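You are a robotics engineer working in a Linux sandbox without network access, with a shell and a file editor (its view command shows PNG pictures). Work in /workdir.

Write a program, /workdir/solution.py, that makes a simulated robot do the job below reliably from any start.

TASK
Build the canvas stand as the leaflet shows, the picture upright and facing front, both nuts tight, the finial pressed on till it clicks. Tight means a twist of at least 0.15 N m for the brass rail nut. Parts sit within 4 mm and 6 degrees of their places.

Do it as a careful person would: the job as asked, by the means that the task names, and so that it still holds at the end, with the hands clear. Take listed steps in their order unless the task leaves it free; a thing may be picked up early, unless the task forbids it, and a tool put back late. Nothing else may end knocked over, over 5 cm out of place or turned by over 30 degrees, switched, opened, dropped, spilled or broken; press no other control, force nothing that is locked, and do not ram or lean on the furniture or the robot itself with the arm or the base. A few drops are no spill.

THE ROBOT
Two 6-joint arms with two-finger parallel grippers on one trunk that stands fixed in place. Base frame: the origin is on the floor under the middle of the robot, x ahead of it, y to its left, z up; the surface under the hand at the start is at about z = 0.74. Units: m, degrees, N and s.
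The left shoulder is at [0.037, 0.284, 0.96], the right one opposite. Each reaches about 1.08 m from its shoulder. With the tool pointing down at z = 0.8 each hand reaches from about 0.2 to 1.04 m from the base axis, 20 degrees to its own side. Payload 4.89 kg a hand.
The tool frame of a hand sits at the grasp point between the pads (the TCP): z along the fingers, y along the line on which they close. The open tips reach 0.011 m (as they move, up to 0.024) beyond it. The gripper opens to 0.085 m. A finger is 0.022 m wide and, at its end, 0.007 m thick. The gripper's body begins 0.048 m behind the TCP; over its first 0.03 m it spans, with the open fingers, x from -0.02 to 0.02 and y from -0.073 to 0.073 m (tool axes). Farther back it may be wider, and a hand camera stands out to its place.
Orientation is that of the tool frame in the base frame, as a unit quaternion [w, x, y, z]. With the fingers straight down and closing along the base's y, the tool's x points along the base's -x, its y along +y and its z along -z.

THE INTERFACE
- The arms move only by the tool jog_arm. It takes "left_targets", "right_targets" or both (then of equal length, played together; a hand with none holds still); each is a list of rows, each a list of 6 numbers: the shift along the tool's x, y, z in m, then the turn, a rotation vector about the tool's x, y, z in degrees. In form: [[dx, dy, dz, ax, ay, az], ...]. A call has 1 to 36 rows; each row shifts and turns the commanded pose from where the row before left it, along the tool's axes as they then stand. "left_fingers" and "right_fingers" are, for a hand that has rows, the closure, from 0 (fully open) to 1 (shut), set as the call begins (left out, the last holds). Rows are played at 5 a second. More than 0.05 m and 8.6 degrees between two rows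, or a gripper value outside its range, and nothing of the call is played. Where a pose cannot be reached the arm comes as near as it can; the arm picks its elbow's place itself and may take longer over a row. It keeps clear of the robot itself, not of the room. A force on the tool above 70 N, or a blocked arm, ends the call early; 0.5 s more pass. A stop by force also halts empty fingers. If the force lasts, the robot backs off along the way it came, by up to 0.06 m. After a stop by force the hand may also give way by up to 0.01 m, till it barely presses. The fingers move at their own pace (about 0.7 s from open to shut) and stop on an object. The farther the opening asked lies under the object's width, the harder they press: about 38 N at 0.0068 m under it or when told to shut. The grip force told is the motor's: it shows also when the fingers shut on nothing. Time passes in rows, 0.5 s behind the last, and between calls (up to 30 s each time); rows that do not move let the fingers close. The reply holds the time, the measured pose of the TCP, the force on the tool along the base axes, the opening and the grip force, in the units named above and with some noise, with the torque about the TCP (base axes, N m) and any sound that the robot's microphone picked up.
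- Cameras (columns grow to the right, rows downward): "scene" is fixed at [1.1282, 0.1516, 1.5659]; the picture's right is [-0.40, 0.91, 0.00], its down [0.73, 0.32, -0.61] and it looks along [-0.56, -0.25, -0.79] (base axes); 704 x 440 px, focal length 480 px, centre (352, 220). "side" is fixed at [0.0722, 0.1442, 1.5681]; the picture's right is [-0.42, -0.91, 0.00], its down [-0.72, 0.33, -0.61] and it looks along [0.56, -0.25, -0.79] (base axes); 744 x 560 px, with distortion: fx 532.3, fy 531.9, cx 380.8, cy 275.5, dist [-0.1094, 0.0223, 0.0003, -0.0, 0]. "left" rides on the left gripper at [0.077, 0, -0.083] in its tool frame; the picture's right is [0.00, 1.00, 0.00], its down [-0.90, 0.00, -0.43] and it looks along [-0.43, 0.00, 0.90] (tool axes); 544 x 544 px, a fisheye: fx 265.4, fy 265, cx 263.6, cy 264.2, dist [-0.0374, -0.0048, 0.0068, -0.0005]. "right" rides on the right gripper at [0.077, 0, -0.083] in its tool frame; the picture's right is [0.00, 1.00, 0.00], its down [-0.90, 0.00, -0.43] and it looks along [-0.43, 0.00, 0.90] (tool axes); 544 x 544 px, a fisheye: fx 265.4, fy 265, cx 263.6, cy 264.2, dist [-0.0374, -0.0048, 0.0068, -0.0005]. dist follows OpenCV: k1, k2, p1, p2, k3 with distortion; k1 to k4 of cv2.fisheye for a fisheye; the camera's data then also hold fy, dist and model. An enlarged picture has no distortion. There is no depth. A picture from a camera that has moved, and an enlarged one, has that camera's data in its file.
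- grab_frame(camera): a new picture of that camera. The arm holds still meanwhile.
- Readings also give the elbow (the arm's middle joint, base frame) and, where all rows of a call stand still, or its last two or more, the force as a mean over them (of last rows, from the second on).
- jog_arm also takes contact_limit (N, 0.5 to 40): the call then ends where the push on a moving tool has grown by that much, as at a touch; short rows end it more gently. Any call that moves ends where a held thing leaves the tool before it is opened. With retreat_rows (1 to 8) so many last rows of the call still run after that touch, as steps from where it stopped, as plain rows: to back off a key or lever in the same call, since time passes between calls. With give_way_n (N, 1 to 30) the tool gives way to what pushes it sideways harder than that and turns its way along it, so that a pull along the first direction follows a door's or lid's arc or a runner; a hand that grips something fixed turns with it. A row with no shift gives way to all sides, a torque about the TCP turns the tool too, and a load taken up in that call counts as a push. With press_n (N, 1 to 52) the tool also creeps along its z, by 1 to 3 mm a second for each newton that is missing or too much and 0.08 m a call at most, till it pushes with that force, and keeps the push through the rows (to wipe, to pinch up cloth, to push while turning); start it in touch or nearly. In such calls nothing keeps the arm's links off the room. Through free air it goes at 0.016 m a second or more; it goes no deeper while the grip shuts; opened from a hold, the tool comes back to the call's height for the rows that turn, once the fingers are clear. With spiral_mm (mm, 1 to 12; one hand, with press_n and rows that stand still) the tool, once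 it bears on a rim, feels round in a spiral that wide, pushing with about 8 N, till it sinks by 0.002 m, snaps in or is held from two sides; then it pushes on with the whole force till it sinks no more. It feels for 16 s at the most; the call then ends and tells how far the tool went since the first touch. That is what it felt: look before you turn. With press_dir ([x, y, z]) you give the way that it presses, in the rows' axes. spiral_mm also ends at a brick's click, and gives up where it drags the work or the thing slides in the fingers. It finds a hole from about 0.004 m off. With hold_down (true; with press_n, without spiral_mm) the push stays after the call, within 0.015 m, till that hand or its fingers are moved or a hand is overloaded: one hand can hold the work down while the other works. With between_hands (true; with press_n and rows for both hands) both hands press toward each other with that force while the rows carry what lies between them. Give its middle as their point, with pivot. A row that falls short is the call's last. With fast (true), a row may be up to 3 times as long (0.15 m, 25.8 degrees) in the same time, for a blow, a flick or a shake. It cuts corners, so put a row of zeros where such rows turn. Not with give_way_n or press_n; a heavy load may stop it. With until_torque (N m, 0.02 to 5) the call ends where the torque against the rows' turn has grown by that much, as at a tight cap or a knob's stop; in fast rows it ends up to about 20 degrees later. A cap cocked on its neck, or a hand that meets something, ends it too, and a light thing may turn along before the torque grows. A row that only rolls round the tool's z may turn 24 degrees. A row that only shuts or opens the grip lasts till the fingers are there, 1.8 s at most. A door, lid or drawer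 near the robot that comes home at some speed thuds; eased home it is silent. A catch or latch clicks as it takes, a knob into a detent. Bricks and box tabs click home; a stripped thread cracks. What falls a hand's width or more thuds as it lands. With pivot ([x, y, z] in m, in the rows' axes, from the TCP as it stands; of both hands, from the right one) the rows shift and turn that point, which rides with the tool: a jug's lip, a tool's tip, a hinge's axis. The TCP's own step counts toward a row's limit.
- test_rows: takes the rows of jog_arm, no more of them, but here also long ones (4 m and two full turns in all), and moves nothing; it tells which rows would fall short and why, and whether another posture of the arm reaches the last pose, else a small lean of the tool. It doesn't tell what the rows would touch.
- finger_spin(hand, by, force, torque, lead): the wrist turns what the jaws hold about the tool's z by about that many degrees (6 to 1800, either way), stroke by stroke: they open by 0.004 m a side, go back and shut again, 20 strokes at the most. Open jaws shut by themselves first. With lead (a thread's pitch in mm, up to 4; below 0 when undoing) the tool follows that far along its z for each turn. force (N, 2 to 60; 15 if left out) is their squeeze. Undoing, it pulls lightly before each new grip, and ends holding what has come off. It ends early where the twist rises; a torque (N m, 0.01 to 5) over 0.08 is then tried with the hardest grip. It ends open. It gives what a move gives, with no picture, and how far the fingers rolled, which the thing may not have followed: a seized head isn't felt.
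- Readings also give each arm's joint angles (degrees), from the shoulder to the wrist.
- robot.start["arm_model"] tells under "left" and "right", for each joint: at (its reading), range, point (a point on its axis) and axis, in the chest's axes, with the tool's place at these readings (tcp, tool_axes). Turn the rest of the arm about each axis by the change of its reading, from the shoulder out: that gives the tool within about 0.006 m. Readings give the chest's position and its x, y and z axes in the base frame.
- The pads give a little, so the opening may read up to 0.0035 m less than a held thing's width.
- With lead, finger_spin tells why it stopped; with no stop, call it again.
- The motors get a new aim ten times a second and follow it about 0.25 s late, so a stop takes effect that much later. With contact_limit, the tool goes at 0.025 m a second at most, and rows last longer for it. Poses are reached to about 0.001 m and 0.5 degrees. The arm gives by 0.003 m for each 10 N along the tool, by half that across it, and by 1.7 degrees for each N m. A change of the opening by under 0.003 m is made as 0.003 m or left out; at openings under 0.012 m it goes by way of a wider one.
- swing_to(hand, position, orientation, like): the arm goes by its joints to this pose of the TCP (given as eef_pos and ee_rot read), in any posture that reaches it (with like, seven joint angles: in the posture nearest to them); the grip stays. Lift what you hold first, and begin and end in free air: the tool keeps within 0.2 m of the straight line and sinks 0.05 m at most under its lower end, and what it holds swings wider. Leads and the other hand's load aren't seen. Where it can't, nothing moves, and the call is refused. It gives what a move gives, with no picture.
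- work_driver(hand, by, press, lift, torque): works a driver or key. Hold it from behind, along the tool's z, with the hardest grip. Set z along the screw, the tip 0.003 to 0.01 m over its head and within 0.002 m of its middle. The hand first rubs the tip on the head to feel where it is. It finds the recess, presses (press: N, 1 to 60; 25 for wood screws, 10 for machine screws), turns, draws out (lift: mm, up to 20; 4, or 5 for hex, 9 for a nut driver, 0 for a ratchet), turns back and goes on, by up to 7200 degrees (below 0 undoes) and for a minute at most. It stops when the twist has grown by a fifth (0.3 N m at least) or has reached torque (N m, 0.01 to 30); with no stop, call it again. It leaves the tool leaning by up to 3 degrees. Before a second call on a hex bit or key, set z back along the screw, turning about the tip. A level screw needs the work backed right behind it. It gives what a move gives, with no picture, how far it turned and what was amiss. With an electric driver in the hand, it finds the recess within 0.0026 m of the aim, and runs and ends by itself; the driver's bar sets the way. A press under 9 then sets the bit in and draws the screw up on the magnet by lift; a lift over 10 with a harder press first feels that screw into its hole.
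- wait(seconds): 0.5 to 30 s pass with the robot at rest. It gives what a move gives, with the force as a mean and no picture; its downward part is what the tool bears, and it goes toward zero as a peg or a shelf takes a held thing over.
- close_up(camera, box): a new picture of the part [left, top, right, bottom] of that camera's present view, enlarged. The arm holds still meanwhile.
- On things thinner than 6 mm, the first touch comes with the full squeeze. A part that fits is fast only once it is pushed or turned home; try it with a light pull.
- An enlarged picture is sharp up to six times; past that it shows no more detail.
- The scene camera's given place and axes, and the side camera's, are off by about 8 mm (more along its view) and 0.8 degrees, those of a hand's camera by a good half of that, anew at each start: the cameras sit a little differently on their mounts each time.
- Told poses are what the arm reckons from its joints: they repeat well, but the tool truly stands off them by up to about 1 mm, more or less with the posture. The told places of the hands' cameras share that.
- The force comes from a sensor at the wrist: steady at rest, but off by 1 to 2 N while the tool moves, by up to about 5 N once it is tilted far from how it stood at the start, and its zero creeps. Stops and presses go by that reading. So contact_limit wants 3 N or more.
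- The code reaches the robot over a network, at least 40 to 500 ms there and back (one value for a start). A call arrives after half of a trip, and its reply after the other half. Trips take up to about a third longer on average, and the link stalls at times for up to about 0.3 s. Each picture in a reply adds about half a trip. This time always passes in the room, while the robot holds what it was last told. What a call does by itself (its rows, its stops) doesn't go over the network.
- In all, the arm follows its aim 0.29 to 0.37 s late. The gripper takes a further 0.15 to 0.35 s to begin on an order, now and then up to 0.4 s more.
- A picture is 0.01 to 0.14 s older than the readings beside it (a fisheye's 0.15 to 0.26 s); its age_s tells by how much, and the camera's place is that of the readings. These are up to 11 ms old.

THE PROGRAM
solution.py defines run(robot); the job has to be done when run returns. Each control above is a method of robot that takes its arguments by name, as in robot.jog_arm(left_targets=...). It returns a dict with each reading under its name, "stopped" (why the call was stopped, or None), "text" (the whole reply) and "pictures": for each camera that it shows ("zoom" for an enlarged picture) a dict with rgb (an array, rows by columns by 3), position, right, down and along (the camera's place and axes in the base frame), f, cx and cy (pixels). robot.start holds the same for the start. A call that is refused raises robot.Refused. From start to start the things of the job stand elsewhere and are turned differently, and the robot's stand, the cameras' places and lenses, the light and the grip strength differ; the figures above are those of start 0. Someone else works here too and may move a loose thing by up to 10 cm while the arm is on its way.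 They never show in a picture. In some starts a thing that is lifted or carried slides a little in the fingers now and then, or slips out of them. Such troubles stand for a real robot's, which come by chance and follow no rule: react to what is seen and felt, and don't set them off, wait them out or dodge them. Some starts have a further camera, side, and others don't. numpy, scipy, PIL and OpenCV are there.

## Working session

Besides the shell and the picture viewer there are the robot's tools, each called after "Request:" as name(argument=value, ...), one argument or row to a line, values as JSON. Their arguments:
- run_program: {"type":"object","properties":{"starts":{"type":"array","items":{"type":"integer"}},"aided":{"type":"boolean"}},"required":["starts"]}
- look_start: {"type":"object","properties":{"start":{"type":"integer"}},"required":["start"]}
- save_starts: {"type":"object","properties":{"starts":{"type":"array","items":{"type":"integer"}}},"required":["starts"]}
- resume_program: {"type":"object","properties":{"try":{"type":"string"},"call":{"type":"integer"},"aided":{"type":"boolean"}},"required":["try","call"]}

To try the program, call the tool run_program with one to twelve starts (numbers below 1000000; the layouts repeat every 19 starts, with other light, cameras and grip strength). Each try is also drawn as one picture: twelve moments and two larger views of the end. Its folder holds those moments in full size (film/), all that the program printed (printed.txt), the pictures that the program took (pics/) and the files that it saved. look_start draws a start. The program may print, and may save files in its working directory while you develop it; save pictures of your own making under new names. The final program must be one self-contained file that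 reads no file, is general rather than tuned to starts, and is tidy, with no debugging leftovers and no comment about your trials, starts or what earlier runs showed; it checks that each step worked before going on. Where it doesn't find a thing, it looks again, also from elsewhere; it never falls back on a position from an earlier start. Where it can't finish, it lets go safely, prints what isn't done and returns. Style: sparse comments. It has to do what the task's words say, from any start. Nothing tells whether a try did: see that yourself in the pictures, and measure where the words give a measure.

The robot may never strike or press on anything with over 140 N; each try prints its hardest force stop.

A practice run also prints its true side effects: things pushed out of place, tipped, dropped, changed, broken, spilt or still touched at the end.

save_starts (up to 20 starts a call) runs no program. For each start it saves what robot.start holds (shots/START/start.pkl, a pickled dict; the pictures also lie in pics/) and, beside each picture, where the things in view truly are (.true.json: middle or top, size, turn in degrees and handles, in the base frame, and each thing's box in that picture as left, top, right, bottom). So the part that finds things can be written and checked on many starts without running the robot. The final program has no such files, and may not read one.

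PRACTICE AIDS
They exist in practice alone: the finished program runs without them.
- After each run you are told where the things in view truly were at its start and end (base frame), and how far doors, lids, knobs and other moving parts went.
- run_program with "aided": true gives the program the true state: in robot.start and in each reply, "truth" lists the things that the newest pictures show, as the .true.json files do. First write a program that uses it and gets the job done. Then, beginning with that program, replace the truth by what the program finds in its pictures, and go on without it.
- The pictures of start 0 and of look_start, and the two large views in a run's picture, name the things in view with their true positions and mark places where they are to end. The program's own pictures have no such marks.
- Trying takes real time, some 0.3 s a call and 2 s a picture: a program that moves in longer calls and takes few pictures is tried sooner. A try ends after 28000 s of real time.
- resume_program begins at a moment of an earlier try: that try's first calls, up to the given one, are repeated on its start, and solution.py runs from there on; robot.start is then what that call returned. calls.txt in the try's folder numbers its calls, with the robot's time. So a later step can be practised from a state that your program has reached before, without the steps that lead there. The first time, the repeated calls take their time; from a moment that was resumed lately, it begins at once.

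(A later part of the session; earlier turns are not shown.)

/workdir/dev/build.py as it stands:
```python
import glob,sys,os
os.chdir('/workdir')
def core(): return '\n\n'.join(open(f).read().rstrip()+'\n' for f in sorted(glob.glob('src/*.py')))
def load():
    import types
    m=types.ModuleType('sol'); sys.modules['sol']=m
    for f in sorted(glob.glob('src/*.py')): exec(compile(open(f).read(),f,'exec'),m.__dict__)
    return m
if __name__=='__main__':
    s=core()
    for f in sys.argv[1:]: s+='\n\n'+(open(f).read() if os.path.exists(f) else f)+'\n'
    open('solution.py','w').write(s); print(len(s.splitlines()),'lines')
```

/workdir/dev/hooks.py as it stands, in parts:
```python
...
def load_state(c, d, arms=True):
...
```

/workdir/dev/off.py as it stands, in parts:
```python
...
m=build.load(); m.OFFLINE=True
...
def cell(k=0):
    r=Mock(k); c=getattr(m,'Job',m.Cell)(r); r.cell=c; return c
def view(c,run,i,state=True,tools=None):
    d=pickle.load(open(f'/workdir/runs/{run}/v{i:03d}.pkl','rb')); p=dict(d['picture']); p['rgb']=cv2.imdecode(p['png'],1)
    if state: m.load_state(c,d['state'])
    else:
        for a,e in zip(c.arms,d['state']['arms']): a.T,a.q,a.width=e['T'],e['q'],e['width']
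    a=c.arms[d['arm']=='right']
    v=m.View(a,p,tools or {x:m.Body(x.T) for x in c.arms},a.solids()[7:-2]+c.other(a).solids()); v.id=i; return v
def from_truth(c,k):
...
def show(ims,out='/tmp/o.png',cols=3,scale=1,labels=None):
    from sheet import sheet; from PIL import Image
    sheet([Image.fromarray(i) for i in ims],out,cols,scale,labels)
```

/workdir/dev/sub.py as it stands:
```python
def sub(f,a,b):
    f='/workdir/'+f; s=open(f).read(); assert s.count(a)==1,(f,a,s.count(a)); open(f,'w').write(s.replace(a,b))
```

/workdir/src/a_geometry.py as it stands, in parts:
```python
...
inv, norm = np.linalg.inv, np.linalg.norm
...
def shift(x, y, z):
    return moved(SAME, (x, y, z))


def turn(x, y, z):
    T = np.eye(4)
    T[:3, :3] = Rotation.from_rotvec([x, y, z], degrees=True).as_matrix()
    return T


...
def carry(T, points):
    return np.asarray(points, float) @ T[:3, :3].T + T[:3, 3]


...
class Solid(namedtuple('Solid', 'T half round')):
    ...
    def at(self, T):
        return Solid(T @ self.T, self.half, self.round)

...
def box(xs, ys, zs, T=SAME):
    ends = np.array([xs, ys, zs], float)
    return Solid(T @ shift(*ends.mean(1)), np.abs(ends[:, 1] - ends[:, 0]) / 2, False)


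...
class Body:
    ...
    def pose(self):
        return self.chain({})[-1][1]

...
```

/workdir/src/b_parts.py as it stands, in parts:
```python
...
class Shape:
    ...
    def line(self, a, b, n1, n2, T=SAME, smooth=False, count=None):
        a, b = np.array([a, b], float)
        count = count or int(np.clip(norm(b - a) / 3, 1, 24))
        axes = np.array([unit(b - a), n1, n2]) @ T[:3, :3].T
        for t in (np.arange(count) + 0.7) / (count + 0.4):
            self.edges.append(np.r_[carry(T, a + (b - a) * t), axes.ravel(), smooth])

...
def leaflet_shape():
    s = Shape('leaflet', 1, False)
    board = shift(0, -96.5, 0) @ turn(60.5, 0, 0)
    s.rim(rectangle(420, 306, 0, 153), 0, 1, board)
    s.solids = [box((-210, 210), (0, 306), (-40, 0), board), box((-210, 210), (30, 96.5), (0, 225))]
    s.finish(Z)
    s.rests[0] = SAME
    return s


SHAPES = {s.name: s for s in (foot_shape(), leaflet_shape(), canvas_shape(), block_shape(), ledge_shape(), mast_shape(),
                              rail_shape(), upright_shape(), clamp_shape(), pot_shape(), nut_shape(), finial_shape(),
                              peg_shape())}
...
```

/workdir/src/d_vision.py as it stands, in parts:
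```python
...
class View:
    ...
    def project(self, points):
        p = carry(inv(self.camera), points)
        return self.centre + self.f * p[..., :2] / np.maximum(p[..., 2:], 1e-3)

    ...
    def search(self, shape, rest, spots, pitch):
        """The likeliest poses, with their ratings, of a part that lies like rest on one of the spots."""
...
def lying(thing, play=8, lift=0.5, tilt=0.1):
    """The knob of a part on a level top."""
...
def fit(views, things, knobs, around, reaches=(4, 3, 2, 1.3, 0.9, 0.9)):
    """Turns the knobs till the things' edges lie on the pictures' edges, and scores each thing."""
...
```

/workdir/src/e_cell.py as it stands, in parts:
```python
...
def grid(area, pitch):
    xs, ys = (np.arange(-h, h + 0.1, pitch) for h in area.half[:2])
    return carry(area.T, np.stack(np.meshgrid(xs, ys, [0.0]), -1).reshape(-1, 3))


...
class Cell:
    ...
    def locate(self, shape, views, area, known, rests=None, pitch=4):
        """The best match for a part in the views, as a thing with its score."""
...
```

Request:
run_program(
  starts=[0,5,10,14],
)

```text
start 0: the program ran to its end; ended at 90 s after 36 calls; force stops 0; side effects: none; picture: runs/013_start0/film.png
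truly, at the start (base frame, m): easel foot middle [0.594, -0.184, 0.767], turned -178.0 degrees; easel upright middle [0.741, -0.134, 0.747], turned 175.0 degrees; ledge peg middle [0.665, -0.021, 0.758], turned 99.0 degrees; easel upright middle [0.795, -0.171, 0.747], turned -176.0 degrees; ledge peg middle [0.49, 0.024, 0.758], turned 22.0 degrees; canvas ledge middle [0.406, -0.16, 0.751], turned -90.0 degrees; easel top rail middle [0.915, -0.095, 0.747], turned 84.0 degrees; easel mast middle [0.839, -0.168, 0.746], turned 180.0 degrees; little sunset canvas middle [0.31, -0.187, 0.838], turned 65.0 degrees; canvas clamp middle [0.299, -0.039, 0.752], turned -119.0 degrees; blue dipper pot middle [0.404, -0.01, 0.765], turned -62.0 degrees; brass rail nut middle [0.626, -0.018, 0.747], turned -102.0 degrees; brass rail nut middle [0.55, -0.034, 0.747], turned 113.0 degrees; mast finial middle [0.47, -0.05, 0.752], turned -63.0 degrees; leaflet middle [0.6, -0.39, 0.873], turned -180.0 degrees; slotted canvas block middle [0.31, -0.187, 0.756], turned -115.0 degrees
truly, at the end (base frame, m): easel foot middle [0.594, -0.184, 0.767], turned -178.0 degrees; easel upright middle [0.741, -0.134, 0.747], turned 175.0 degrees; ledge peg middle [0.665, -0.021, 0.758], turned 99.0 degrees; easel upright middle [0.795, -0.171, 0.747], turned -176.0 degrees; ledge peg middle [0.49, 0.024, 0.758], turned 22.0 degrees; canvas ledge middle [0.406, -0.16, 0.751], turned -90.0 degrees; easel top rail middle [0.915, -0.095, 0.747], turned 84.0 degrees; easel mast middle [0.839, -0.168, 0.746], turned 180.0 degrees; little sunset canvas middle [0.31, -0.187, 0.838], turned 65.0 degrees; canvas clamp middle [0.299, -0.039, 0.752], turned -119.0 degrees; blue dipper pot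 middle [0.404, -0.01, 0.765], turned -62.0 degrees; brass rail nut middle [0.626, -0.018, 0.747], turned -102.0 degrees; brass rail nut middle [0.55, -0.034, 0.747], turned 113.0 degrees; mast finial middle [0.47, -0.05, 0.752], turned -63.0 degrees; slotted canvas block middle [0.31, -0.187, 0.756], turned -115.0 degrees; leaflet middle [0.6, -0.39, 0.873], turned -180.0 degrees
89.4 cpu 51.200124869 wall 197.12626934051514 16 /workdir/runs/013_start0 2

start 5: the program ran to its end; ended at 84 s after 35 calls; force stops 0; side effects: none; picture: runs/013_start5/film.png
truly, at the start (base frame, m): easel foot middle [0.556, -0.176, 0.767], turned 178.0 degrees; easel upright middle [0.693, -0.161, 0.747], turned -180.0 degrees; ledge peg middle [0.435, 0.004, 0.758], turned -97.0 degrees; easel upright middle [0.744, -0.092, 0.747], turned -177.0 degrees; ledge peg middle [0.4, -0.035, 0.758], turned -54.0 degrees; canvas ledge middle [0.333, -0.131, 0.751], turned -90.0 degrees; easel top rail middle [0.863, -0.146, 0.747], turned 87.0 degrees; easel mast middle [0.805, -0.256, 0.746], turned 177.0 degrees; little sunset canvas middle [0.271, -0.291, 0.838], turned 90.0 degrees; canvas clamp middle [0.237, -0.17, 0.752], turned -159.0 degrees; blue dipper pot middle [0.251, -0.038, 0.765], turned -37.0 degrees; brass rail nut middle [0.553, -0.011, 0.747], turned 122.0 degrees; brass rail nut middle [0.5, -0.025, 0.747], turned 90.0 degrees; mast finial middle [0.403, -0.103, 0.752], turned 100.0 degrees; leaflet middle [0.558, -0.385, 0.873], turned -179.0 degrees; leaflet middle [0.505, -0.589, 0.873], turned 0.0 degrees
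truly, at the end (base frame, m): easel foot middle [0.556, -0.176, 0.767], turned 178.0 degrees; easel upright middle [0.693, -0.161, 0.747], turned -180.0 degrees; ledge peg middle [0.435, 0.004, 0.758], turned -97.0 degrees; easel upright middle [0.744, -0.092, 0.747], turned -177.0 degrees; ledge peg middle [0.4, -0.035, 0.758], turned -54.0 degrees; canvas ledge middle [0.333, -0.131, 0.751], turned -90.0 degrees; easel top rail middle [0.863, -0.146, 0.747], turned 87.0 degrees; easel mast middle [0.805, -0.256, 0.746], turned 177.0 degrees; little sunset canvas middle [0.271, -0.291, 0.838], turned 90.0 degrees; canvas clamp middle [0.237, -0.17, 0.752], turned -159.0 degrees; blue dipper pot middle [0.251, -0.038, 0.765], turned -37.0 degrees; brass rail nut middle [0.553, -0.011, 0.747], turned 122.0 degrees; brass rail nut middle [0.5, -0.025, 0.747], turned 90.0 degrees; mast finial middle [0.403, -0.103, 0.752], turned 100.0 degrees; slotted canvas block middle [0.271, -0.291, 0.756], turned -90.0 degrees; leaflet middle [0.558, -0.385, 0.873], turned -179.0 degrees
83.5 cpu 50.831238231 wall 192.29530930519104 14 /workdir/runs/013_start5 2

start 10: the program ran to its end; ended at 103 s after 40 calls; force stops 0; side effects: none; picture: runs/013_start10/film.png
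truly, at the start (base frame, m): easel foot middle [0.7, -0.12, 0.767], turned -180.0 degrees; easel upright middle [0.862, -0.113, 0.747], turned -178.0 degrees; ledge peg middle [0.559, -0.066, 0.758], turned 143.0 degrees; easel upright middle [0.9, -0.105, 0.747], turned -180.0 degrees; ledge peg middle [0.493, 0.06, 0.758], turned -49.0 degrees; canvas ledge middle [0.505, -0.11, 0.751], turned -90.0 degrees; easel top rail middle [1.029, -0.136, 0.747], turned -99.0 degrees; easel mast middle [0.946, -0.075, 0.746], turned -179.0 degrees; little sunset canvas middle [0.414, -0.262, 0.838], turned 105.0 degrees; canvas clamp middle [0.394, -0.102, 0.752], turned -145.0 degrees; blue dipper pot middle [0.384, 0.021, 0.765], turned -106.0 degrees; brass rail nut middle [0.699, 0.007, 0.747], turned 120.0 degrees; brass rail nut middle [0.759, 0.042, 0.747], turned -80.0 degrees; mast finial middle [0.583, 0.04, 0.752], turned 74.0 degrees; leaflet middle [0.699, -0.337, 0.873], turned -179.0 degrees; leaflet middle [0.655, -0.539, 0.873], turned 0.0 degrees
truly, at the end (base frame, m): easel foot middle [0.7, -0.12, 0.767], turned -180.0 degrees; easel upright middle [0.862, -0.113, 0.747], turned -178.0 degrees; ledge peg middle [0.559, -0.066, 0.758], turned 143.0 degrees; easel upright middle [0.9, -0.105, 0.747], turned -180.0 degrees; ledge peg middle [0.493, 0.06, 0.758], turned -49.0 degrees; canvas ledge middle [0.505, -0.11, 0.751], turned -90.0 degrees; easel top rail middle [1.029, -0.136, 0.747], turned -99.0 degrees; easel mast middle [0.946, -0.075, 0.746], turned -179.0 degrees; little sunset canvas middle [0.414, -0.262, 0.838], turned 105.0 degrees; canvas clamp middle [0.394, -0.102, 0.752], turned -145.0 degrees; blue dipper pot middle [0.384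, 0.021, 0.765], turned -106.0 degrees; brass rail nut middle [0.699, 0.007, 0.747], turned 120.0 degrees; brass rail nut middle [0.759, 0.042, 0.747], turned -80.0 degrees; mast finial middle [0.583, 0.04, 0.752], turned 74.0 degrees; red tape gun middle [1.14, -0.114, 0.769], turned -90.0 degrees; leaflet middle [0.698, -0.35, 0.873], turned -179.0 degrees
103.1 cpu 44.887032203 wall 201.3742482662201 3 /workdir/runs/013_start10 2

start 14: the program ran to its end; ended at 86 s after 37 calls; force stops 0; side effects: none; picture: runs/013_start14/film.png
truly, at the start (base frame, m): easel foot middle [0.629, -0.012, 0.767], turned 3.0 degrees; easel upright middle [0.812, -0.005, 0.747], turned -180.0 degrees; ledge peg middle [0.761, 0.109, 0.758], turned -131.0 degrees; easel upright middle [0.852, -0.022, 0.747], turned -177.0 degrees; ledge peg middle [0.578, 0.132, 0.758], turned -75.0 degrees; canvas ledge middle [0.469, -0.015, 0.751], turned -90.0 degrees; easel top rail middle [0.979, 0.042, 0.747], turned -82.0 degrees; easel mast middle [0.9, -0.04, 0.746], turned 179.0 degrees; little sunset canvas middle [0.373, -0.11, 0.838], turned 91.0 degrees; canvas clamp middle [0.372, 0.047, 0.752], turned -120.0 degrees; blue dipper pot middle [0.344, 0.147, 0.765], turned -138.0 degrees; brass rail nut middle [0.691, 0.135, 0.747], turned 81.0 degrees; brass rail nut middle [0.62, 0.139, 0.747], turned 98.0 degrees; mast finial middle [0.486, 0.136, 0.752], turned 1.0 degrees; leaflet middle [0.65, -0.241, 0.873], turned -180.0 degrees; slotted canvas block middle [0.373, -0.11, 0.756], turned -89.0 degrees
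truly, at the end (base frame, m): easel foot middle [0.629, -0.012, 0.767], turned 3.0 degrees; easel upright middle [0.812, -0.005, 0.747], turned -180.0 degrees; ledge peg middle [0.761, 0.109, 0.758], turned -131.0 degrees; easel upright middle [0.852, -0.022, 0.747], turned -177.0 degrees; ledge peg middle [0.578, 0.132, 0.758], turned -75.0 degrees; canvas ledge middle [0.469, -0.015, 0.751], turned -90.0 degrees; easel top rail middle [0.979, 0.042, 0.747], turned -82.0 degrees; easel mast middle [0.9, -0.04, 0.746], turned 179.0 degrees; little sunset canvas middle [0.373, -0.11, 0.838], turned 91.0 degrees; canvas clamp middle [0.372, 0.047, 0.752], turned -120.0 degrees; blue dipper pot middle [0.344, 0.147, 0.765], turned -138.0 degrees; brass rail nut middle [0.691, 0.135, 0.747], turned 81.0 degrees; brass rail nut middle [0.62, 0.139, 0.747], turned 98.0 degrees; mast finial middle [0.486, 0.136, 0.752], turned 1.0 degrees; slotted canvas block middle [0.373, -0.11, 0.756], turned -89.0 degrees; leaflet middle [0.65, -0.241, 0.873], turned -180.0 degrees
86.0 cpu 51.523893087 wall 191.97035717964172 14 /workdir/runs/013_start14 2
```

```bash
cd /workdir && for k in 0 5 14; do echo == $k; grep -E "locate|find_mat|Trouble|Error|!!" runs/013_start$k/log.txt | cut -c8-200 | tail -15; done; echo == 10; grep -vE "route|vantage|  tool|view" runs/013_start10/log.txt | cut -c1-250 | head -50
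```

```text
== 0
c6 locate leaflet [1] (0.74 0.66 62) [ 595.  -394.1  864.1] [-1.0, -0.0, 0.0] [0. 0. 1.] 1.8s
c28 find_mat [ 588.9 -136.7    0.6] [335.4 158.1   1. ] 0.0s
c36 locate canvas [12, 13, 14, 15] (0.88 0.95 58) [ 311.1 -187.4  838. ] [-0.42, -0.91, -0.0] [-0. -0.  1.] 4.2s
c36 locate ledge [12, 13, 14, 15] (0.96 0.94 531) [ 406.5 -159.9  751.5] [0.0, -1.0, -0.0] [-0. -0.  1.] 5.1s
c36 locate mast [12, 13, 14, 15] (0.84 0.69 165) [ 839.3 -167.5  746.6] [1.0, -0.01, -0.0] [-0.  1. -0.] 5.9s
c36 locate rail [12, 13, 14, 15] (0.90 0.93 101) [915.8 -95.3 747.3] [0.11, 0.99, -0.0] [0. 0. 1.] 4.8s
c36 locate upright [12, 13, 14, 15] (0.91 0.85 172) [ 795.4 -171.   747.2] [1.0, 0.08, -0.0] [-0.  1. -0.] 4.9s
c36 locate upright [12, 13, 14, 15] (0.83 0.81 248) [ 741.6 -133.2  747.2] [1.0, -0.09, 0.0] [-0.  1. -0.] 4.7s
c36 locate clamp [12, 13, 14, 15] (0.90 0.75 206) [299.3 -39.1 752.6] [-0.48, -0.88, -0.0] [-0. -0.  1.] 2.6s
c36 locate pot [12, 13, 14, 15] (0.87 0.89 124) [405.3  -9.6 765.2] [1.0, 0.0, -0.0] [-0.  0.  1.] 1.0s
c36 locate nut [12, 13, 14, 15] (0.91 0.97 90) [626.7 -18.2 747.9] [1.0, 0.0, -0.0] [-0.  0.  1.] 0.6s
c36 locate nut [12, 13, 14, 15] (0.91 0.93 137) [550.5 -33.7 747.8] [1.0, -0.0, 0.0] [-0.  0.  1.] 0.7s
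c36 locate finial [12, 13, 14, 15] (0.72 0.77 31) [470.7 -49.8 752.1] [1.0, 0.0, 0.0] [-0.  0.  1.] 0.7s
c36 locate peg [12, 13, 14, 15] (0.81 0.82 126) [666.2 -20.8 758.8] [1.0, 0.0, -0.0] [-0.  0.  1.] 0.7s
c36 locate peg [12, 13, 14, 15] (0.65 0.64 70) [491.   24.  758.9] [1.0, 0.0, -0.0] [-0.  0.  1.] 0.7s
== 5
c6 locate leaflet [1] (0.71 0.50 74) [ 562.7 -383.8  863.6] [-1.0, -0.01, 0.0] [0. 0. 1.] 1.6s
c27 find_mat [ 541.2 -136.    -0.1] [340.3 154.7   1. ] 0.0s
c35 locate canvas [12, 13, 14, 15] (0.48 0.48 32) [ 835.8 -138.   837.7] [0.07, 1.0, 0.0] [ 0. -0.  1.] 3.9s
c35 locate ledge [12, 13, 14, 15] (0.98 0.98 431) [ 334.2 -130.5  751.1] [-0.0, -1.0, -0.0] [-0.  0.  1.] 5.0s
c35 locate mast [12, 13, 14, 15] (0.79 0.41 102) [ 806.2 -254.9  745.9] [1.0, -0.06, -0.0] [ 0.  1. -0.] 5.7s
c35 locate rail [12, 13, 14, 15] (0.93 0.99 104) [ 863.5 -146.1  746.8] [-0.06, -1.0, 0.0] [-0.  0.  1.] 4.7s
c35 locate upright [12, 13, 14, 15] (0.92 0.81 204) [744.8 -91.3 746.8] [1.0, 0.06, 0.0] [ 0.  1. -0.] 4.9s
c35 locate upright [12, 13, 14, 15] (0.86 0.62 269) [ 694.  -159.8  746.8] [1.0, 0.01, 0.0] [ 0.  1. -0.] 4.6s
c35 locate clamp [12, 13, 14, 15] (0.84 0.79 158) [ 238.2 -170.   751.9] [-0.93, -0.36, -0.0] [-0.  0.  1.] 2.5s
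c35 locate pot [12, 13, 14, 15] (0.89 0.93 95) [251.9 -37.6 764.6] [1.0, 0.0, -0.0] [0. 0. 1.] 1.0s
c35 locate nut [12, 13, 14, 15] (0.91 0.94 137) [501.  -24.1 747. ] [1.0, -0.0, 0.0] [0. 0. 1.] 0.7s
c35 locate nut [12, 13, 14, 15] (0.89 0.92 118) [553.8 -10.2 747. ] [1.0, 0.0, -0.0] [0. 0. 1.] 0.7s
c35 locate finial [12, 13, 14, 15] (0.78 0.82 49) [ 403.8 -102.2  751.6] [1.0, -0.0, -0.0] [0. 0. 1.] 0.7s
c35 locate peg [12, 13, 14, 15] (0.77 0.75 122) [435.4   5.2 758.1] [1.0, 0.0, -0.0] [0. 0. 1.] 0.8s
c35 locate peg [12, 13, 14, 15] (0.73 0.71 104) [400.3 -34.3 758.2] [1.0, -0.0, -0.0] [0. 0. 1.] 0.7s
== 14
c6 locate leaflet [1] (0.83 0.73 81) [ 650.5 -241.3  863.3] [-1.0, -0.0, -0.0] [0. 0. 1.] 1.6s
c29 find_mat [641.8  21.2  -0. ] [336.9 166.5   1. ] 0.0s
c37 locate canvas [12, 13, 14, 15] (0.27 0.18 52) [829.7  11.7 837.7] [-0.01, -1.0, -0.0] [-0. -0.  1.] 4.5s
c37 locate ledge [12, 13, 14, 15] (0.90 0.85 435) [469.  -15.2 751.9] [-0.0, -1.0, -0.0] [-0. -0.  1.] 5.4s
c37 locate mast [12, 13, 14, 15] (0.66 0.57 133) [900.2 -39.  746.2] [1.0, -0.01, 0.0] [-0.  1. -0.] 6.3s
c37 locate rail [12, 13, 14, 15] (0.93 0.87 217) [978.8  42.8 747.3] [0.14, -0.99, 0.0] [-0. -0.  1.] 5.3s
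c37 locate upright [12, 13, 14, 15] (0.74 0.60 170) [852.1 -21.7 747.2] [1.0, 0.05, -0.0] [-0.  1. -0.] 5.2s
c37 locate upright [12, 13, 14, 15] (0.72 0.67 163) [813.   -4.6 747. ] [1.0, 0.0, 0.0] [-0.  1. -0.] 5.1s
c37 locate clamp [12, 13, 14, 15] (0.89 0.73 194) [372.1  47.3 752.4] [-0.5, -0.87, -0.0] [ 0. -0.  1.] 2.8s
c37 locate pot [12, 13, 14, 15] (0.81 0.86 61) [343.4 147.  764.9] [1.0, 0.0, -0.0] [-0.  0.  1.] 0.9s
c37 locate nut [12, 13, 14, 15] (0.90 0.94 132) [690.9 135.  747.4] [1.0, 0.0, -0.0] [-0.  0.  1.] 0.7s
c37 locate nut [12, 13, 14, 15] (0.86 0.86 133) [619.8 138.9 747.3] [1.0, -0.0, -0.0] [-0.  0.  1.] 0.7s
c37 locate finial [12, 13, 14, 15] (0.80 0.93 37) [485.8 136.9 751.8] [1.0, 0.0, -0.0] [-0.  0.  1.] 0.7s
c37 locate peg [12, 13, 14, 15] (0.72 0.75 75) [761.2 109.4 758.5] [1.0, -0.0, 0.0] [-0.  0.  1.] 0.8s
c37 locate peg [12, 13, 14, 15] (0.64 0.64 101) [577.8 132.5 758.5] [1.0, 0.0, -0.0] [-0.  0.  1.] 0.7s
== 10
   1.1 c1    jog_arm l 2 d [  0.2   0.  -79.1]  -> [ 541.1  144.3 1130.4] F [-0.2  0.7 -0.8] M [-0.1, -0.04, -0.01] w 85.3/0 
   2.3 c2    jog_arm r 2 d [  0.    0.  -50.5]  -> [ 674.5 -412.7 1130.1] F [-0.2  0.1 -0.5] M [-0.01, -0.03, -0.01] w 85.3/0 
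   5.5 c3    jog_arm r 12 d [  51.2  304.6 -146.2]  -> [ 595.8 -123.1 1287.4] F [-0.3 -0.6  0.5] M [0.09, -0.05, -0.01] w 85.3/0 
   5.5 c4 locate foot [0] (0.69 0.51 203) [ 697.5 -116.   767.4] [-1.0, -0.0, -0.0] [0. 0. 1.] 4.8s
  12.4 c5    jog_arm r 6 d [-55.4 -44.5 -29.5]  -> [ 653.6 -166.9 1313.8] F [-0.5 -0.2 -0.1] M [0.04, -0.06, -0.01] w 85.3/0 
  12.4 c6 locate leaflet [1] (0.63 0.28 34) [909.8  94.9 863.4] [0.38, 0.93, 0.0] [0. 0. 1.] 1.8s
  17.0 c7    jog_arm l 9 d [-138.3 -188.2   80.2]  -> [ 704.1  -33.9 1063.2] F [-0.4  0.3 -0.8] M [-0.08, -0.04, 0.03] w 85.3/0 
  25.7 c9    jog_arm l 30 d [141.9 117.3  85.5]  -> [ 620.1 -146.3  982.7] F [-0.4  0.6 -1.1] M [-0.05, -0.12, -0.05] w 85.3/0 
  29.4 c11    jog_arm r 13 d [ -29.  -448.8   45.2]  -> [ 527.7 -584.4 1244.4] F [-0.2  0.3  0.4] M [-0.03, -0.02, 0.0] w 85.3/0 
  37.6 c12    jog_arm l 36 d [ 813.6   47.9 -100.6]  -> [ 732.   214.7 1160.9] F [ 0.3  0.3 -0.1] M [-0.03, 0.03, -0.01] w 85.3/0 
  41.3 c13    jog_arm l 15 d [451.7  27.2 -59.5]  -> [ 592.4 -216.  1025.1] F [1.1 1.1 0. ] M [-0.13, 0.11, -0.01] w 85.3/0 
  46.4 c15    jog_arm l 20 d [ 27.1 118.2 -67.7]  -> [ 497.9  -55.4 1078.5] F [ 0.2  1.5 -1.3] M [-0.2, -0.11, -0.1] w 85.3/0 
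  52.8 c17    jog_arm l 24 d [-129.3  -34.2   15.3]  -> [ 495.7 -138.2 1076.6] F [ 0.7  1.7 -0.3] M [-0.17, 0.01, -0.13] w 85.3/0 
  60.2 c19    jog_arm l 31 d [625.8  12.8  48.7]  -> [ 527.7  584.5 1242.7] F [ 1.1  0.3 -0.1] M [-0.04, 0.15, 0.0] w 85.3/0 
  64.2 c20    jog_arm r 16 d [ 33.2 502.4 209.3]  -> [ 751.4 -129.  1063.8] F [-0.5 -0.7 -0.4] M [0.1, -0.06, -0.03] w 85.3/0 
  69.5 c22    jog_arm r 21 d [ 5.4 93.9  2.5]  -> [ 685.1  -31.2 1062.9] F [-0.2  0.7  0.4] M [-0.1, -0.02, 0.04] w 85.3/0 
  74.2 c24    jog_arm r 18 d [-199.5  207.6  -93.4]  -> [ 412.5  -95.2 1009.3] F [-0.7  2.2  1.6] M [-0.15, 0.15, -0.22] w 85.3/0 
  80.4 c26    jog_arm r 25 d [262.6 -62.5  49. ]  -> [ 590.2 -281.   989.3] F [ 5.3 -0.2 21.4] M [-2.2, 1.14, 0.56] w 85.3/0 
  82.0 c27    jog_arm r 4 d [4.5 0.1 5.2]  -> [ 590.5 -280.4  987.9] F [ 5.4  4.8 33.9] M [-3.74, 1.89, 0.32] w 85.3/0 
  83.5 c28    jog_arm r 4 d [4.3 0.  3.6]  -> [ 589.1 -276.7  989.7] F [ 2.3  5.6 41.5] M [-4.78, 2.43, -0.11] w 85.3/0 
  85.0 c29    jog_arm r 4 d [ 7.5 -3.1  3. ]  -> [ 591.  -284.3  960.4] F [-1.8  0.2  5.9] M [-0.64, 0.31, -0.26] w 85.3/0 
  86.5 c30    jog_arm r 4 d [-17.5   3.  -13.3]  -> [ 588.2 -281.8  983.8] F [-0.3 -0.7 -0.1] M [0.26, -0.03, -0.06] w 85.3/0 
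  88.1 c31    jog_arm r 4 d [ 0.1 -1.3  2. ]  -> [ 590.8 -280.5  981.8] F [-1.1 -0.4  0. ] M [0.21, -0.08, -0.14] w 85.3/0 
  94.7 c33    jog_arm r 28 d [-127.4  -16.6  -48.2]  -> [ 784.2 -347.7 1027.3] F [-0.5 -2.6 -0.7] M [0.35, -0.03, -0.2] w 85.3/0 
  94.7 c34        leaflet[+0.38,-8.55,-0.01,+0.00,-0.02,-0.18]
  94.7 c34 find_mat [ 971.  -216.3    0. ] [269.4  75.8   1. ] 0.0s
  98.1 c35    jog_arm r 9 d [  19.4   74.2 -134.2]  -> [ 869.8 -430.  1125.9] F [-0.3 -0.3 -0.2] M [0.06, -0.05, -0.01] w 85.3/0 
 100.4 c37    jog_arm r 6 d [ 86.8 -25.   38.3]  -> [ 905.3 -340.3 1105.7] F [-0.3 -1.1  0.1] M [0.18, -0.05, -0.01] w 85.3/0 
 103.1 c39    jog_arm r 8 d [165.3 -91.3  98.2]  -> [ 936.2 -133.5 1059.2] F [-0.4 -0.7 -0.2] M [0.13, -0.07, 0.01] w 85.3/0 
 103.1 c40 locate canvas [12, 13, 14] (0.45 0.26 45) [ 984.9 -204.5  837. ] [0.15, 0.99, -0.0] [-0.  0.  1.] 3.9s
 103.1 c40 locate ledge [12, 13, 14] (0.44 0.30 90) [ 810.7 -404.4  750.5] [1.0, 0.01, -0.0] [-0. -0.  1.] 4.5s
 103.1 c40 locate mast [12, 13, 14] (0.34 0.33 31) [1120.2   54.3  745.1] [-1.0, -0.0, 0.0] [ 0.  1. -0.] 5.8s
 103.1 c40 locate rail [12, 13, 14] (0.79 0.71 210) [1030.1 -137.1  746.4] [-0.16, -0.99, -0.0] [ 0. -0.  1.] 4.1s
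 103.1 c40 locate upright [12, 13, 14] (0.33 0.24 33) [ 792.3 -383.7  746. ] [0.04, -1.0, 0.0] [0. 1. 0.] 4.0s
 103.1 c40 locate upright [12, 13, 14] (0.33 0.24 33) [ 792.3 -383.7  746. ] [0.04, -1.0, 0.0] [0. 1. 0.] 4.3s
 103.1 c40 locate clamp [12, 13, 14] (0.34 0.30 65) [ 867.7 -312.9  751.5] [0.08, 1.0, 0.0] [-0.  0.  1.] 1.9s
 103.1 c40 locate pot [12, 13, 14] (0.23 0.20 30) [ 887.1 -276.7  764. ] [1.0, -0.0, -0.0] [-0. -0.  1.] 0.6s
 103.1 c40 locate nut [12, 13, 14] (0.29 0.24 28) [ 849.8 -269.4  746.5] [1.0, -0.0, -0.0] [-0. -0.  1.] 0.4s
 103.1 c40 locate nut [12, 13, 14] (0.29 0.24 28) [ 849.8 -269.4  746.5] [1.0, -0.0, -0.0] [-0. -0.  1.] 0.4s
 103.1 c40 locate finial [12, 13, 14] (0.50 0.49 9) [ 847.6 -401.9  750.7] [1.0, 0.0, 0.0] [-0. -0.  1.] 0.4s
 103.1 c40 locate peg [12, 13, 14] (0.43 0.19 23) [ 853.9 -397.1  757.5] [1.0, 0.0, -0.0] [-0. -0.  1.] 0.5s
 103.1 c40 locate peg [12, 13, 14] (0.43 0.19 23) [ 853.9 -397.1  757.5] [1.0, 0.0, -0.0] [-0. -0.  1.] 0.5s
```

View /workdir/runs/013_start10/film.png

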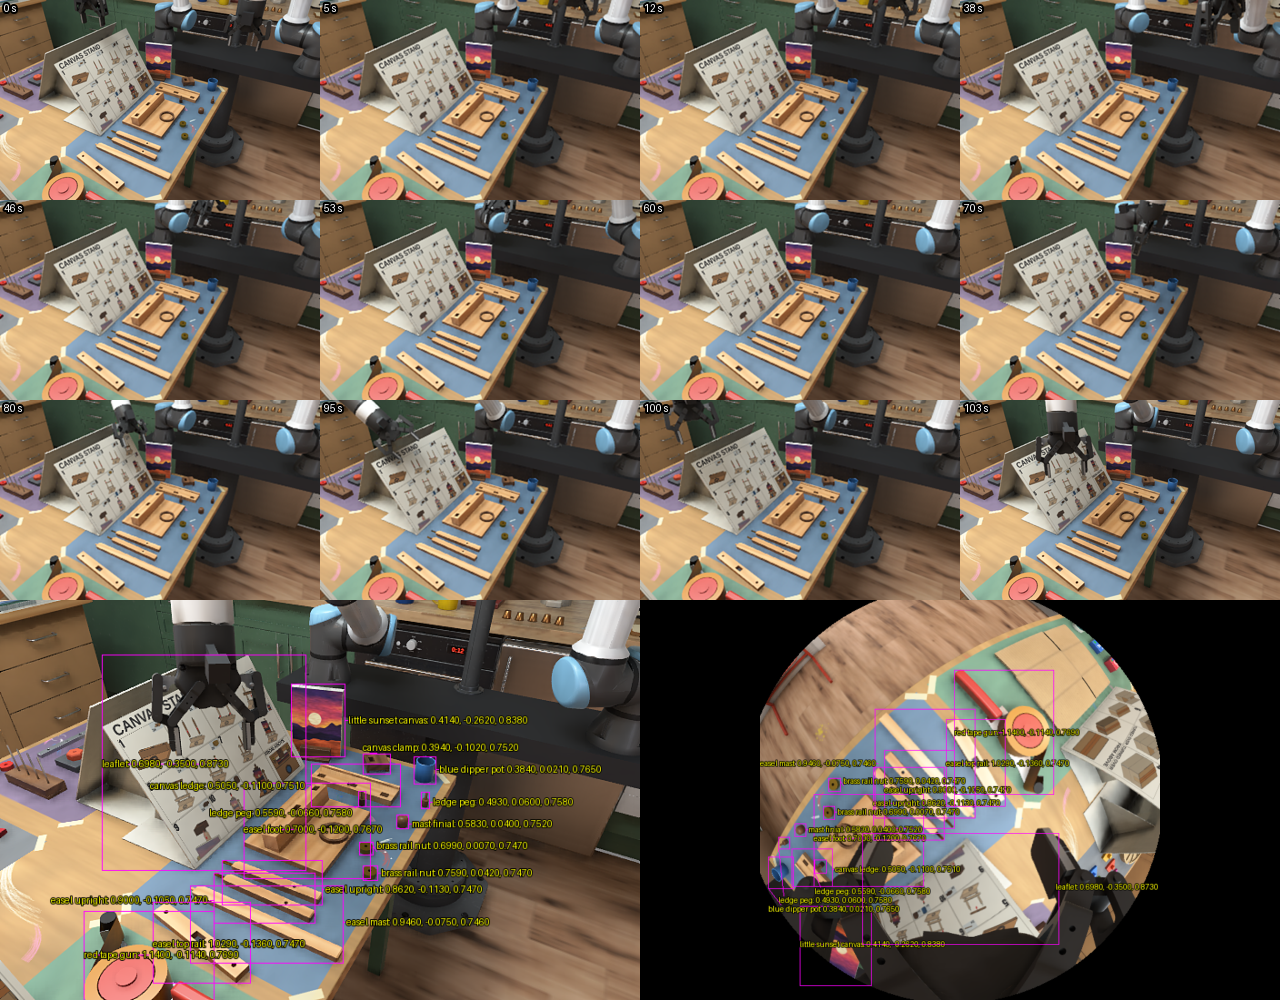

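```bash
cd /workdir && cat > /tmp/a.py <<'E'
import sys,re; sys.path.insert(0,'/workdir/dev')
from off import *
ims=[]
for k,run,i in ((0,'012_start0',5),(14,'013_start14',1),(5,'013_start5',1)):
    c=cell(k); st=pickle.load(open(f'runs/013_start{k}/state_survey.pkl','rb')); m.load_state(c,st); v=view(c,run,i,False)
    lf=c.things[1]; m.fit([v],[lf],[m.lying(lf)],c.things,(12,8,5,3,2))
    B=lf.pose@m.shift(0,-96.5,0)@m.turn(60.5,0,0)
    xs,ys=np.meshgrid(np.arange(-230,230,.5),np.arange(330,-20,-.5))
    uv=v.project(m.carry(B,np.stack([xs,ys,0*xs],-1))).astype(np.float32)
    im=cv2.remap(v.raw,uv,None,cv2.INTER_CUBIC); ims.append(im)
    g=im.mean(2); g=g-cv2.blur(g,(21,21))
    from scipy.signal import find_peaks
    px=-np.median(g[150:640],0); py=-np.median(g[:,60:860],1)
    print(xs[0][find_peaks(px,height=6,distance=8)[0]],ys[:,0][find_peaks(py,height=6,distance=8)[0]])
show(ims,cols=2,scale=.9)
E
python3 /tmp/a.py | grep -v " view "
```

```text
   0.0 c1 fit 0 views [5] leaflet(0.70 0.47 73) 0.0s
   0.0 c1        leaflet[+0.63,+1.17,+0.47,+0.01,+0.01,-0.47]
[-201.5 -101.   -58.5  -35.     0.   101.   142.5  201.5  212.5] [307.  274.  186.5  98.   10.5   0.5]
   0.0 c2 fit 1 views [1] leaflet(0.77 0.59 75) 0.0s
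   0.0 c2        leaflet[-0.00,+0.05,+0.12,+0.02,+0.00,+0.02]
[-103.    -2.    39.5   99.5  141.   200.5  212. ] [308.  300.5 272.5 184.5]
   0.0 c3 fit 2 views [1] leaflet(0.71 0.51 74) 0.0s
   0.0 c3        leaflet[-0.01,-0.02,-0.11,-0.03,-0.00,+0.00]
[-103.5  -60.    -1.5   40.   100.   141.5  200.5  211.5] [308.  273.  185.   96.   -2.5]
```

View /tmp/o.png

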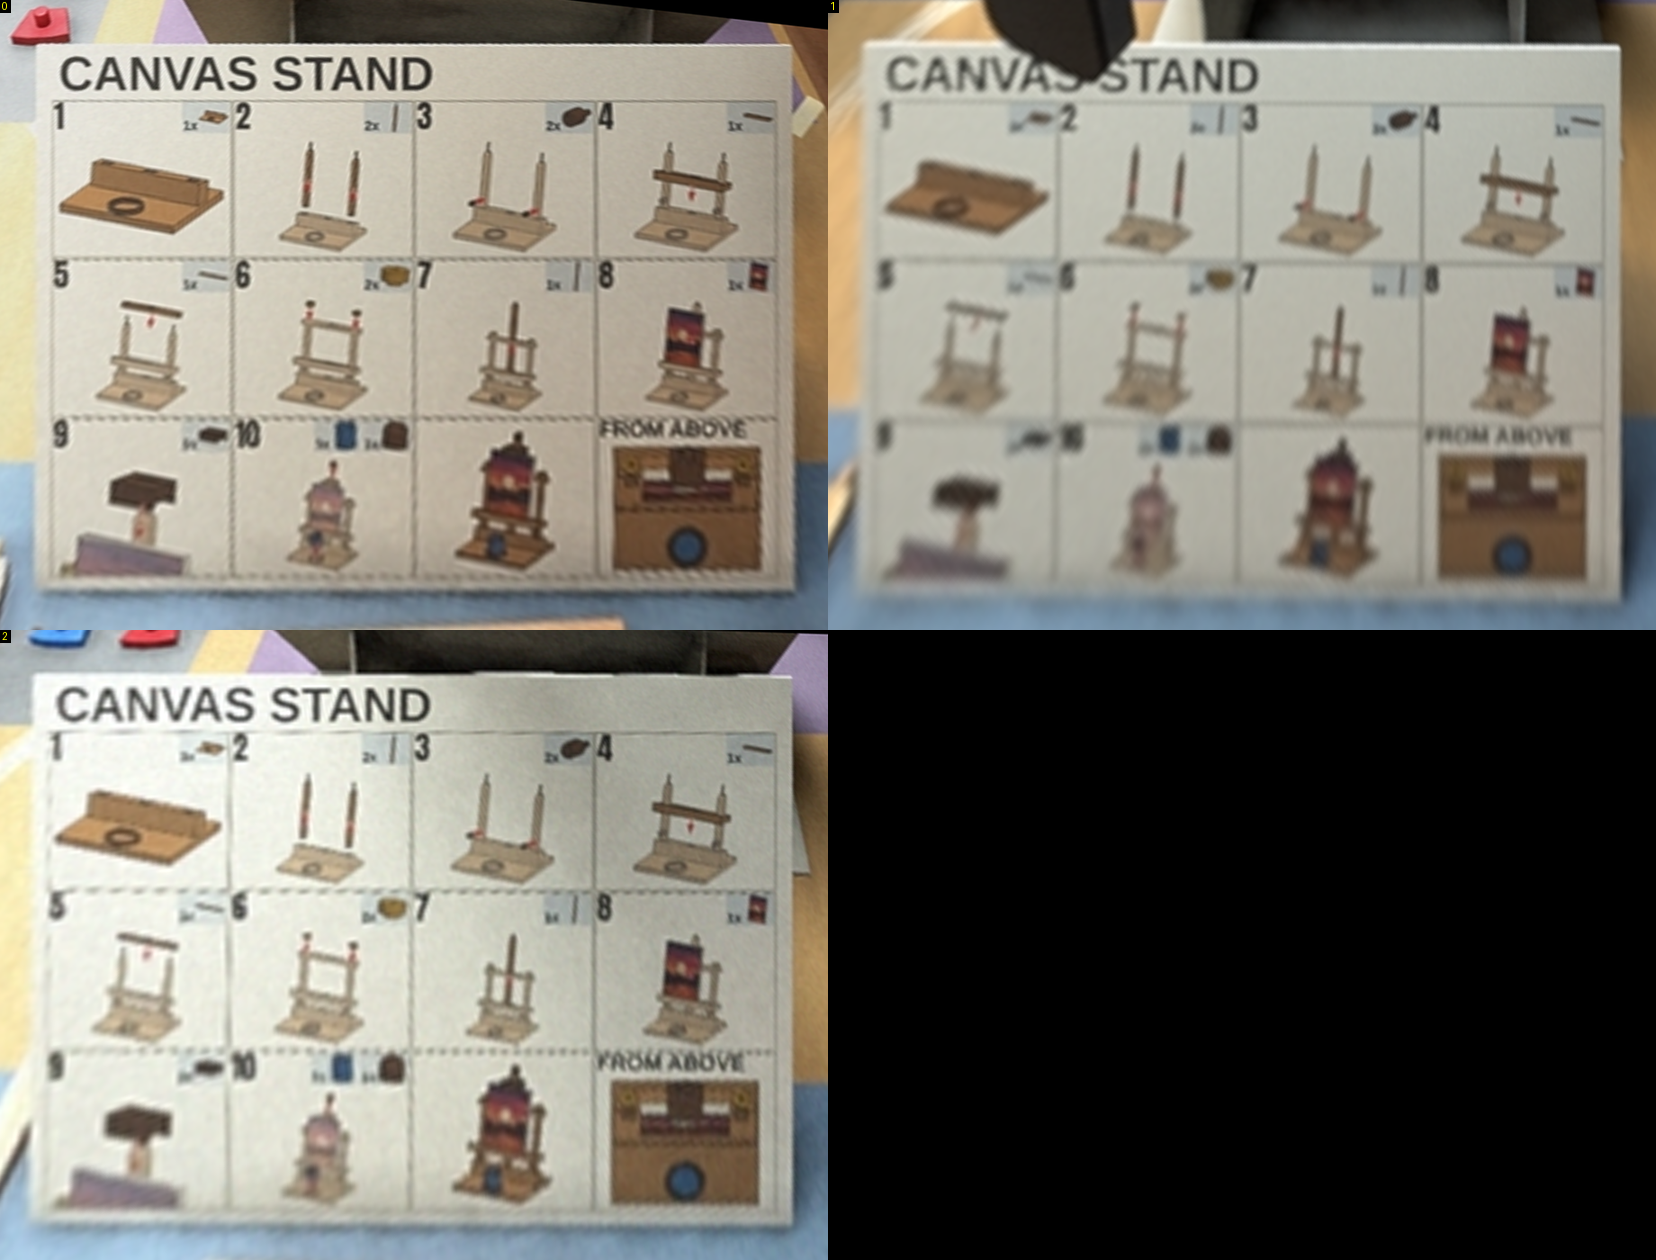

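```bash
cd /workdir && cat > /tmp/e.py <<'E'
import sys; sys.path.insert(0,'/workdir/dev')
from sub import sub
sub('src/b_parts.py',"""    s.solids = [box((-210, 210), (0, 306)""","""    for x in (-101, 0, 101):
        s.line((x, 10, 0), (x, 274, 0), Z, Z, board, count=16)
    for y in (98, 186, 274):
        s.line((-201, y, 0), (201, y, 0), Z, Z, board)
    s.solids = [box((-210, 210), (0, 306)""")
E
python3 /tmp/e.py; cat > /tmp/a.py <<'E'
import sys,re; sys.path.insert(0,'/workdir/dev')
from off import *
for k,run,i in ((0,12,1),(0,12,3),(0,12,5),(5,12,1),(5,12,3),(10,12,1),(14,12,1),(10,13,1),(0,13,1),(5,13,1),(14,13,1)):
    c=cell(k); v=view(c,f'0{run}_start{k}',i); from_truth(c,k); foot=c.things[0]; s=m.SHAPES['leaflet']
    near = m.box((-300, 300), (-300, 300), (-1, 1), m.shift(*foot.T[:3, 3]))
    t,sc=c.locate(s,[v],near,[foot],pitch=8)
    r=v.search(s,s.rests[0],m.grid(near.at(c.table.T),8),8)
    print(c.things[1].middle,'%.2f'%r[0][1],'false',['%.2f'%x for p,x in r if m.norm(p[:2,3]-c.things[1].pose[:2,3])>40][:1])
E
python3 /tmp/a.py | grep -v " view "
```

```text
   0.0 c1 locate leaflet [1] (0.73 0.65 148) [ 595.7 -394.6  864. ] [-1.0, -0.0, 0.0] [0. 0. 1.] 2.4s
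[ 600.  -390.   863.3] 0.75 false ['0.64']
   0.0 c2 locate leaflet [3] (0.77 0.70 158) [ 596.  -395.9  863.7] [-1.0, 0.0, 0.0] [0. 0. 1.] 2.1s
[ 600.  -390.   863.3] 0.78 false ['0.66']
   0.0 c3 locate leaflet [5] (0.80 0.72 180) [ 596.  -396.4  863.6] [-1.0, 0.0, 0.0] [0. 0. 1.] 2.0s
[ 600.  -390.   863.3] 0.84 false ['0.65']
   0.0 c4 locate leaflet [1] (0.72 0.56 161) [ 562.5 -384.1  863.3] [-1.0, -0.01, -0.0] [0. 0. 1.] 1.5s
[ 558.  -385.   863.3] 0.77 false ['0.62']
   0.0 c5 locate leaflet [3] (0.77 0.66 163) [ 559.7 -380.9  863.2] [-1.0, -0.01, -0.0] [0. 0. 1.] 1.5s
[ 558.  -385.   863.3] 0.82 false ['0.67']
   0.0 c6 locate leaflet [1] (0.49 0.39 110) [ 690.8 -339.8  863.5] [-1.0, -0.01, 0.0] [0. 0. 1.] 2.0s
[ 699.  -337.   863.3] 0.65 false ['0.55']
   0.0 c7 locate leaflet [1] (0.62 0.38 131) [ 649.5 -240.4  863.4] [-1.0, -0.01, 0.0] [0. 0. 1.] 2.0s
[ 650.  -241.   863.3] 0.75 false ['0.54']
   0.0 c8 locate leaflet [1] (0.49 0.38 104) [ 693.2 -338.8  863.4] [-1.0, -0.01, 0.0] [0. 0. 1.] 2.0s
[ 699.  -337.   863.3] 0.64 false ['0.55']
   0.0 c9 locate leaflet [1] (0.74 0.65 149) [ 595.  -394.7  864. ] [-1.0, -0.0, 0.0] [0. 0. 1.] 1.9s
[ 600.  -390.   863.3] 0.74 false ['0.65']
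   0.0 c10 locate leaflet [1] (0.72 0.60 161) [ 562.4 -384.3  863.3] [-1.0, -0.01, -0.0] [0. 0. 1.] 1.7s
[ 558.  -385.   863.3] 0.75 false ['0.63']
   0.0 c11 locate leaflet [1] (0.61 0.49 131) [ 650.5 -241.2  863.5] [-1.0, -0.0, 0.0] [0. 0. 1.] 1.7s
[ 650.  -241.   863.3] 0.79 false ['0.62']
```

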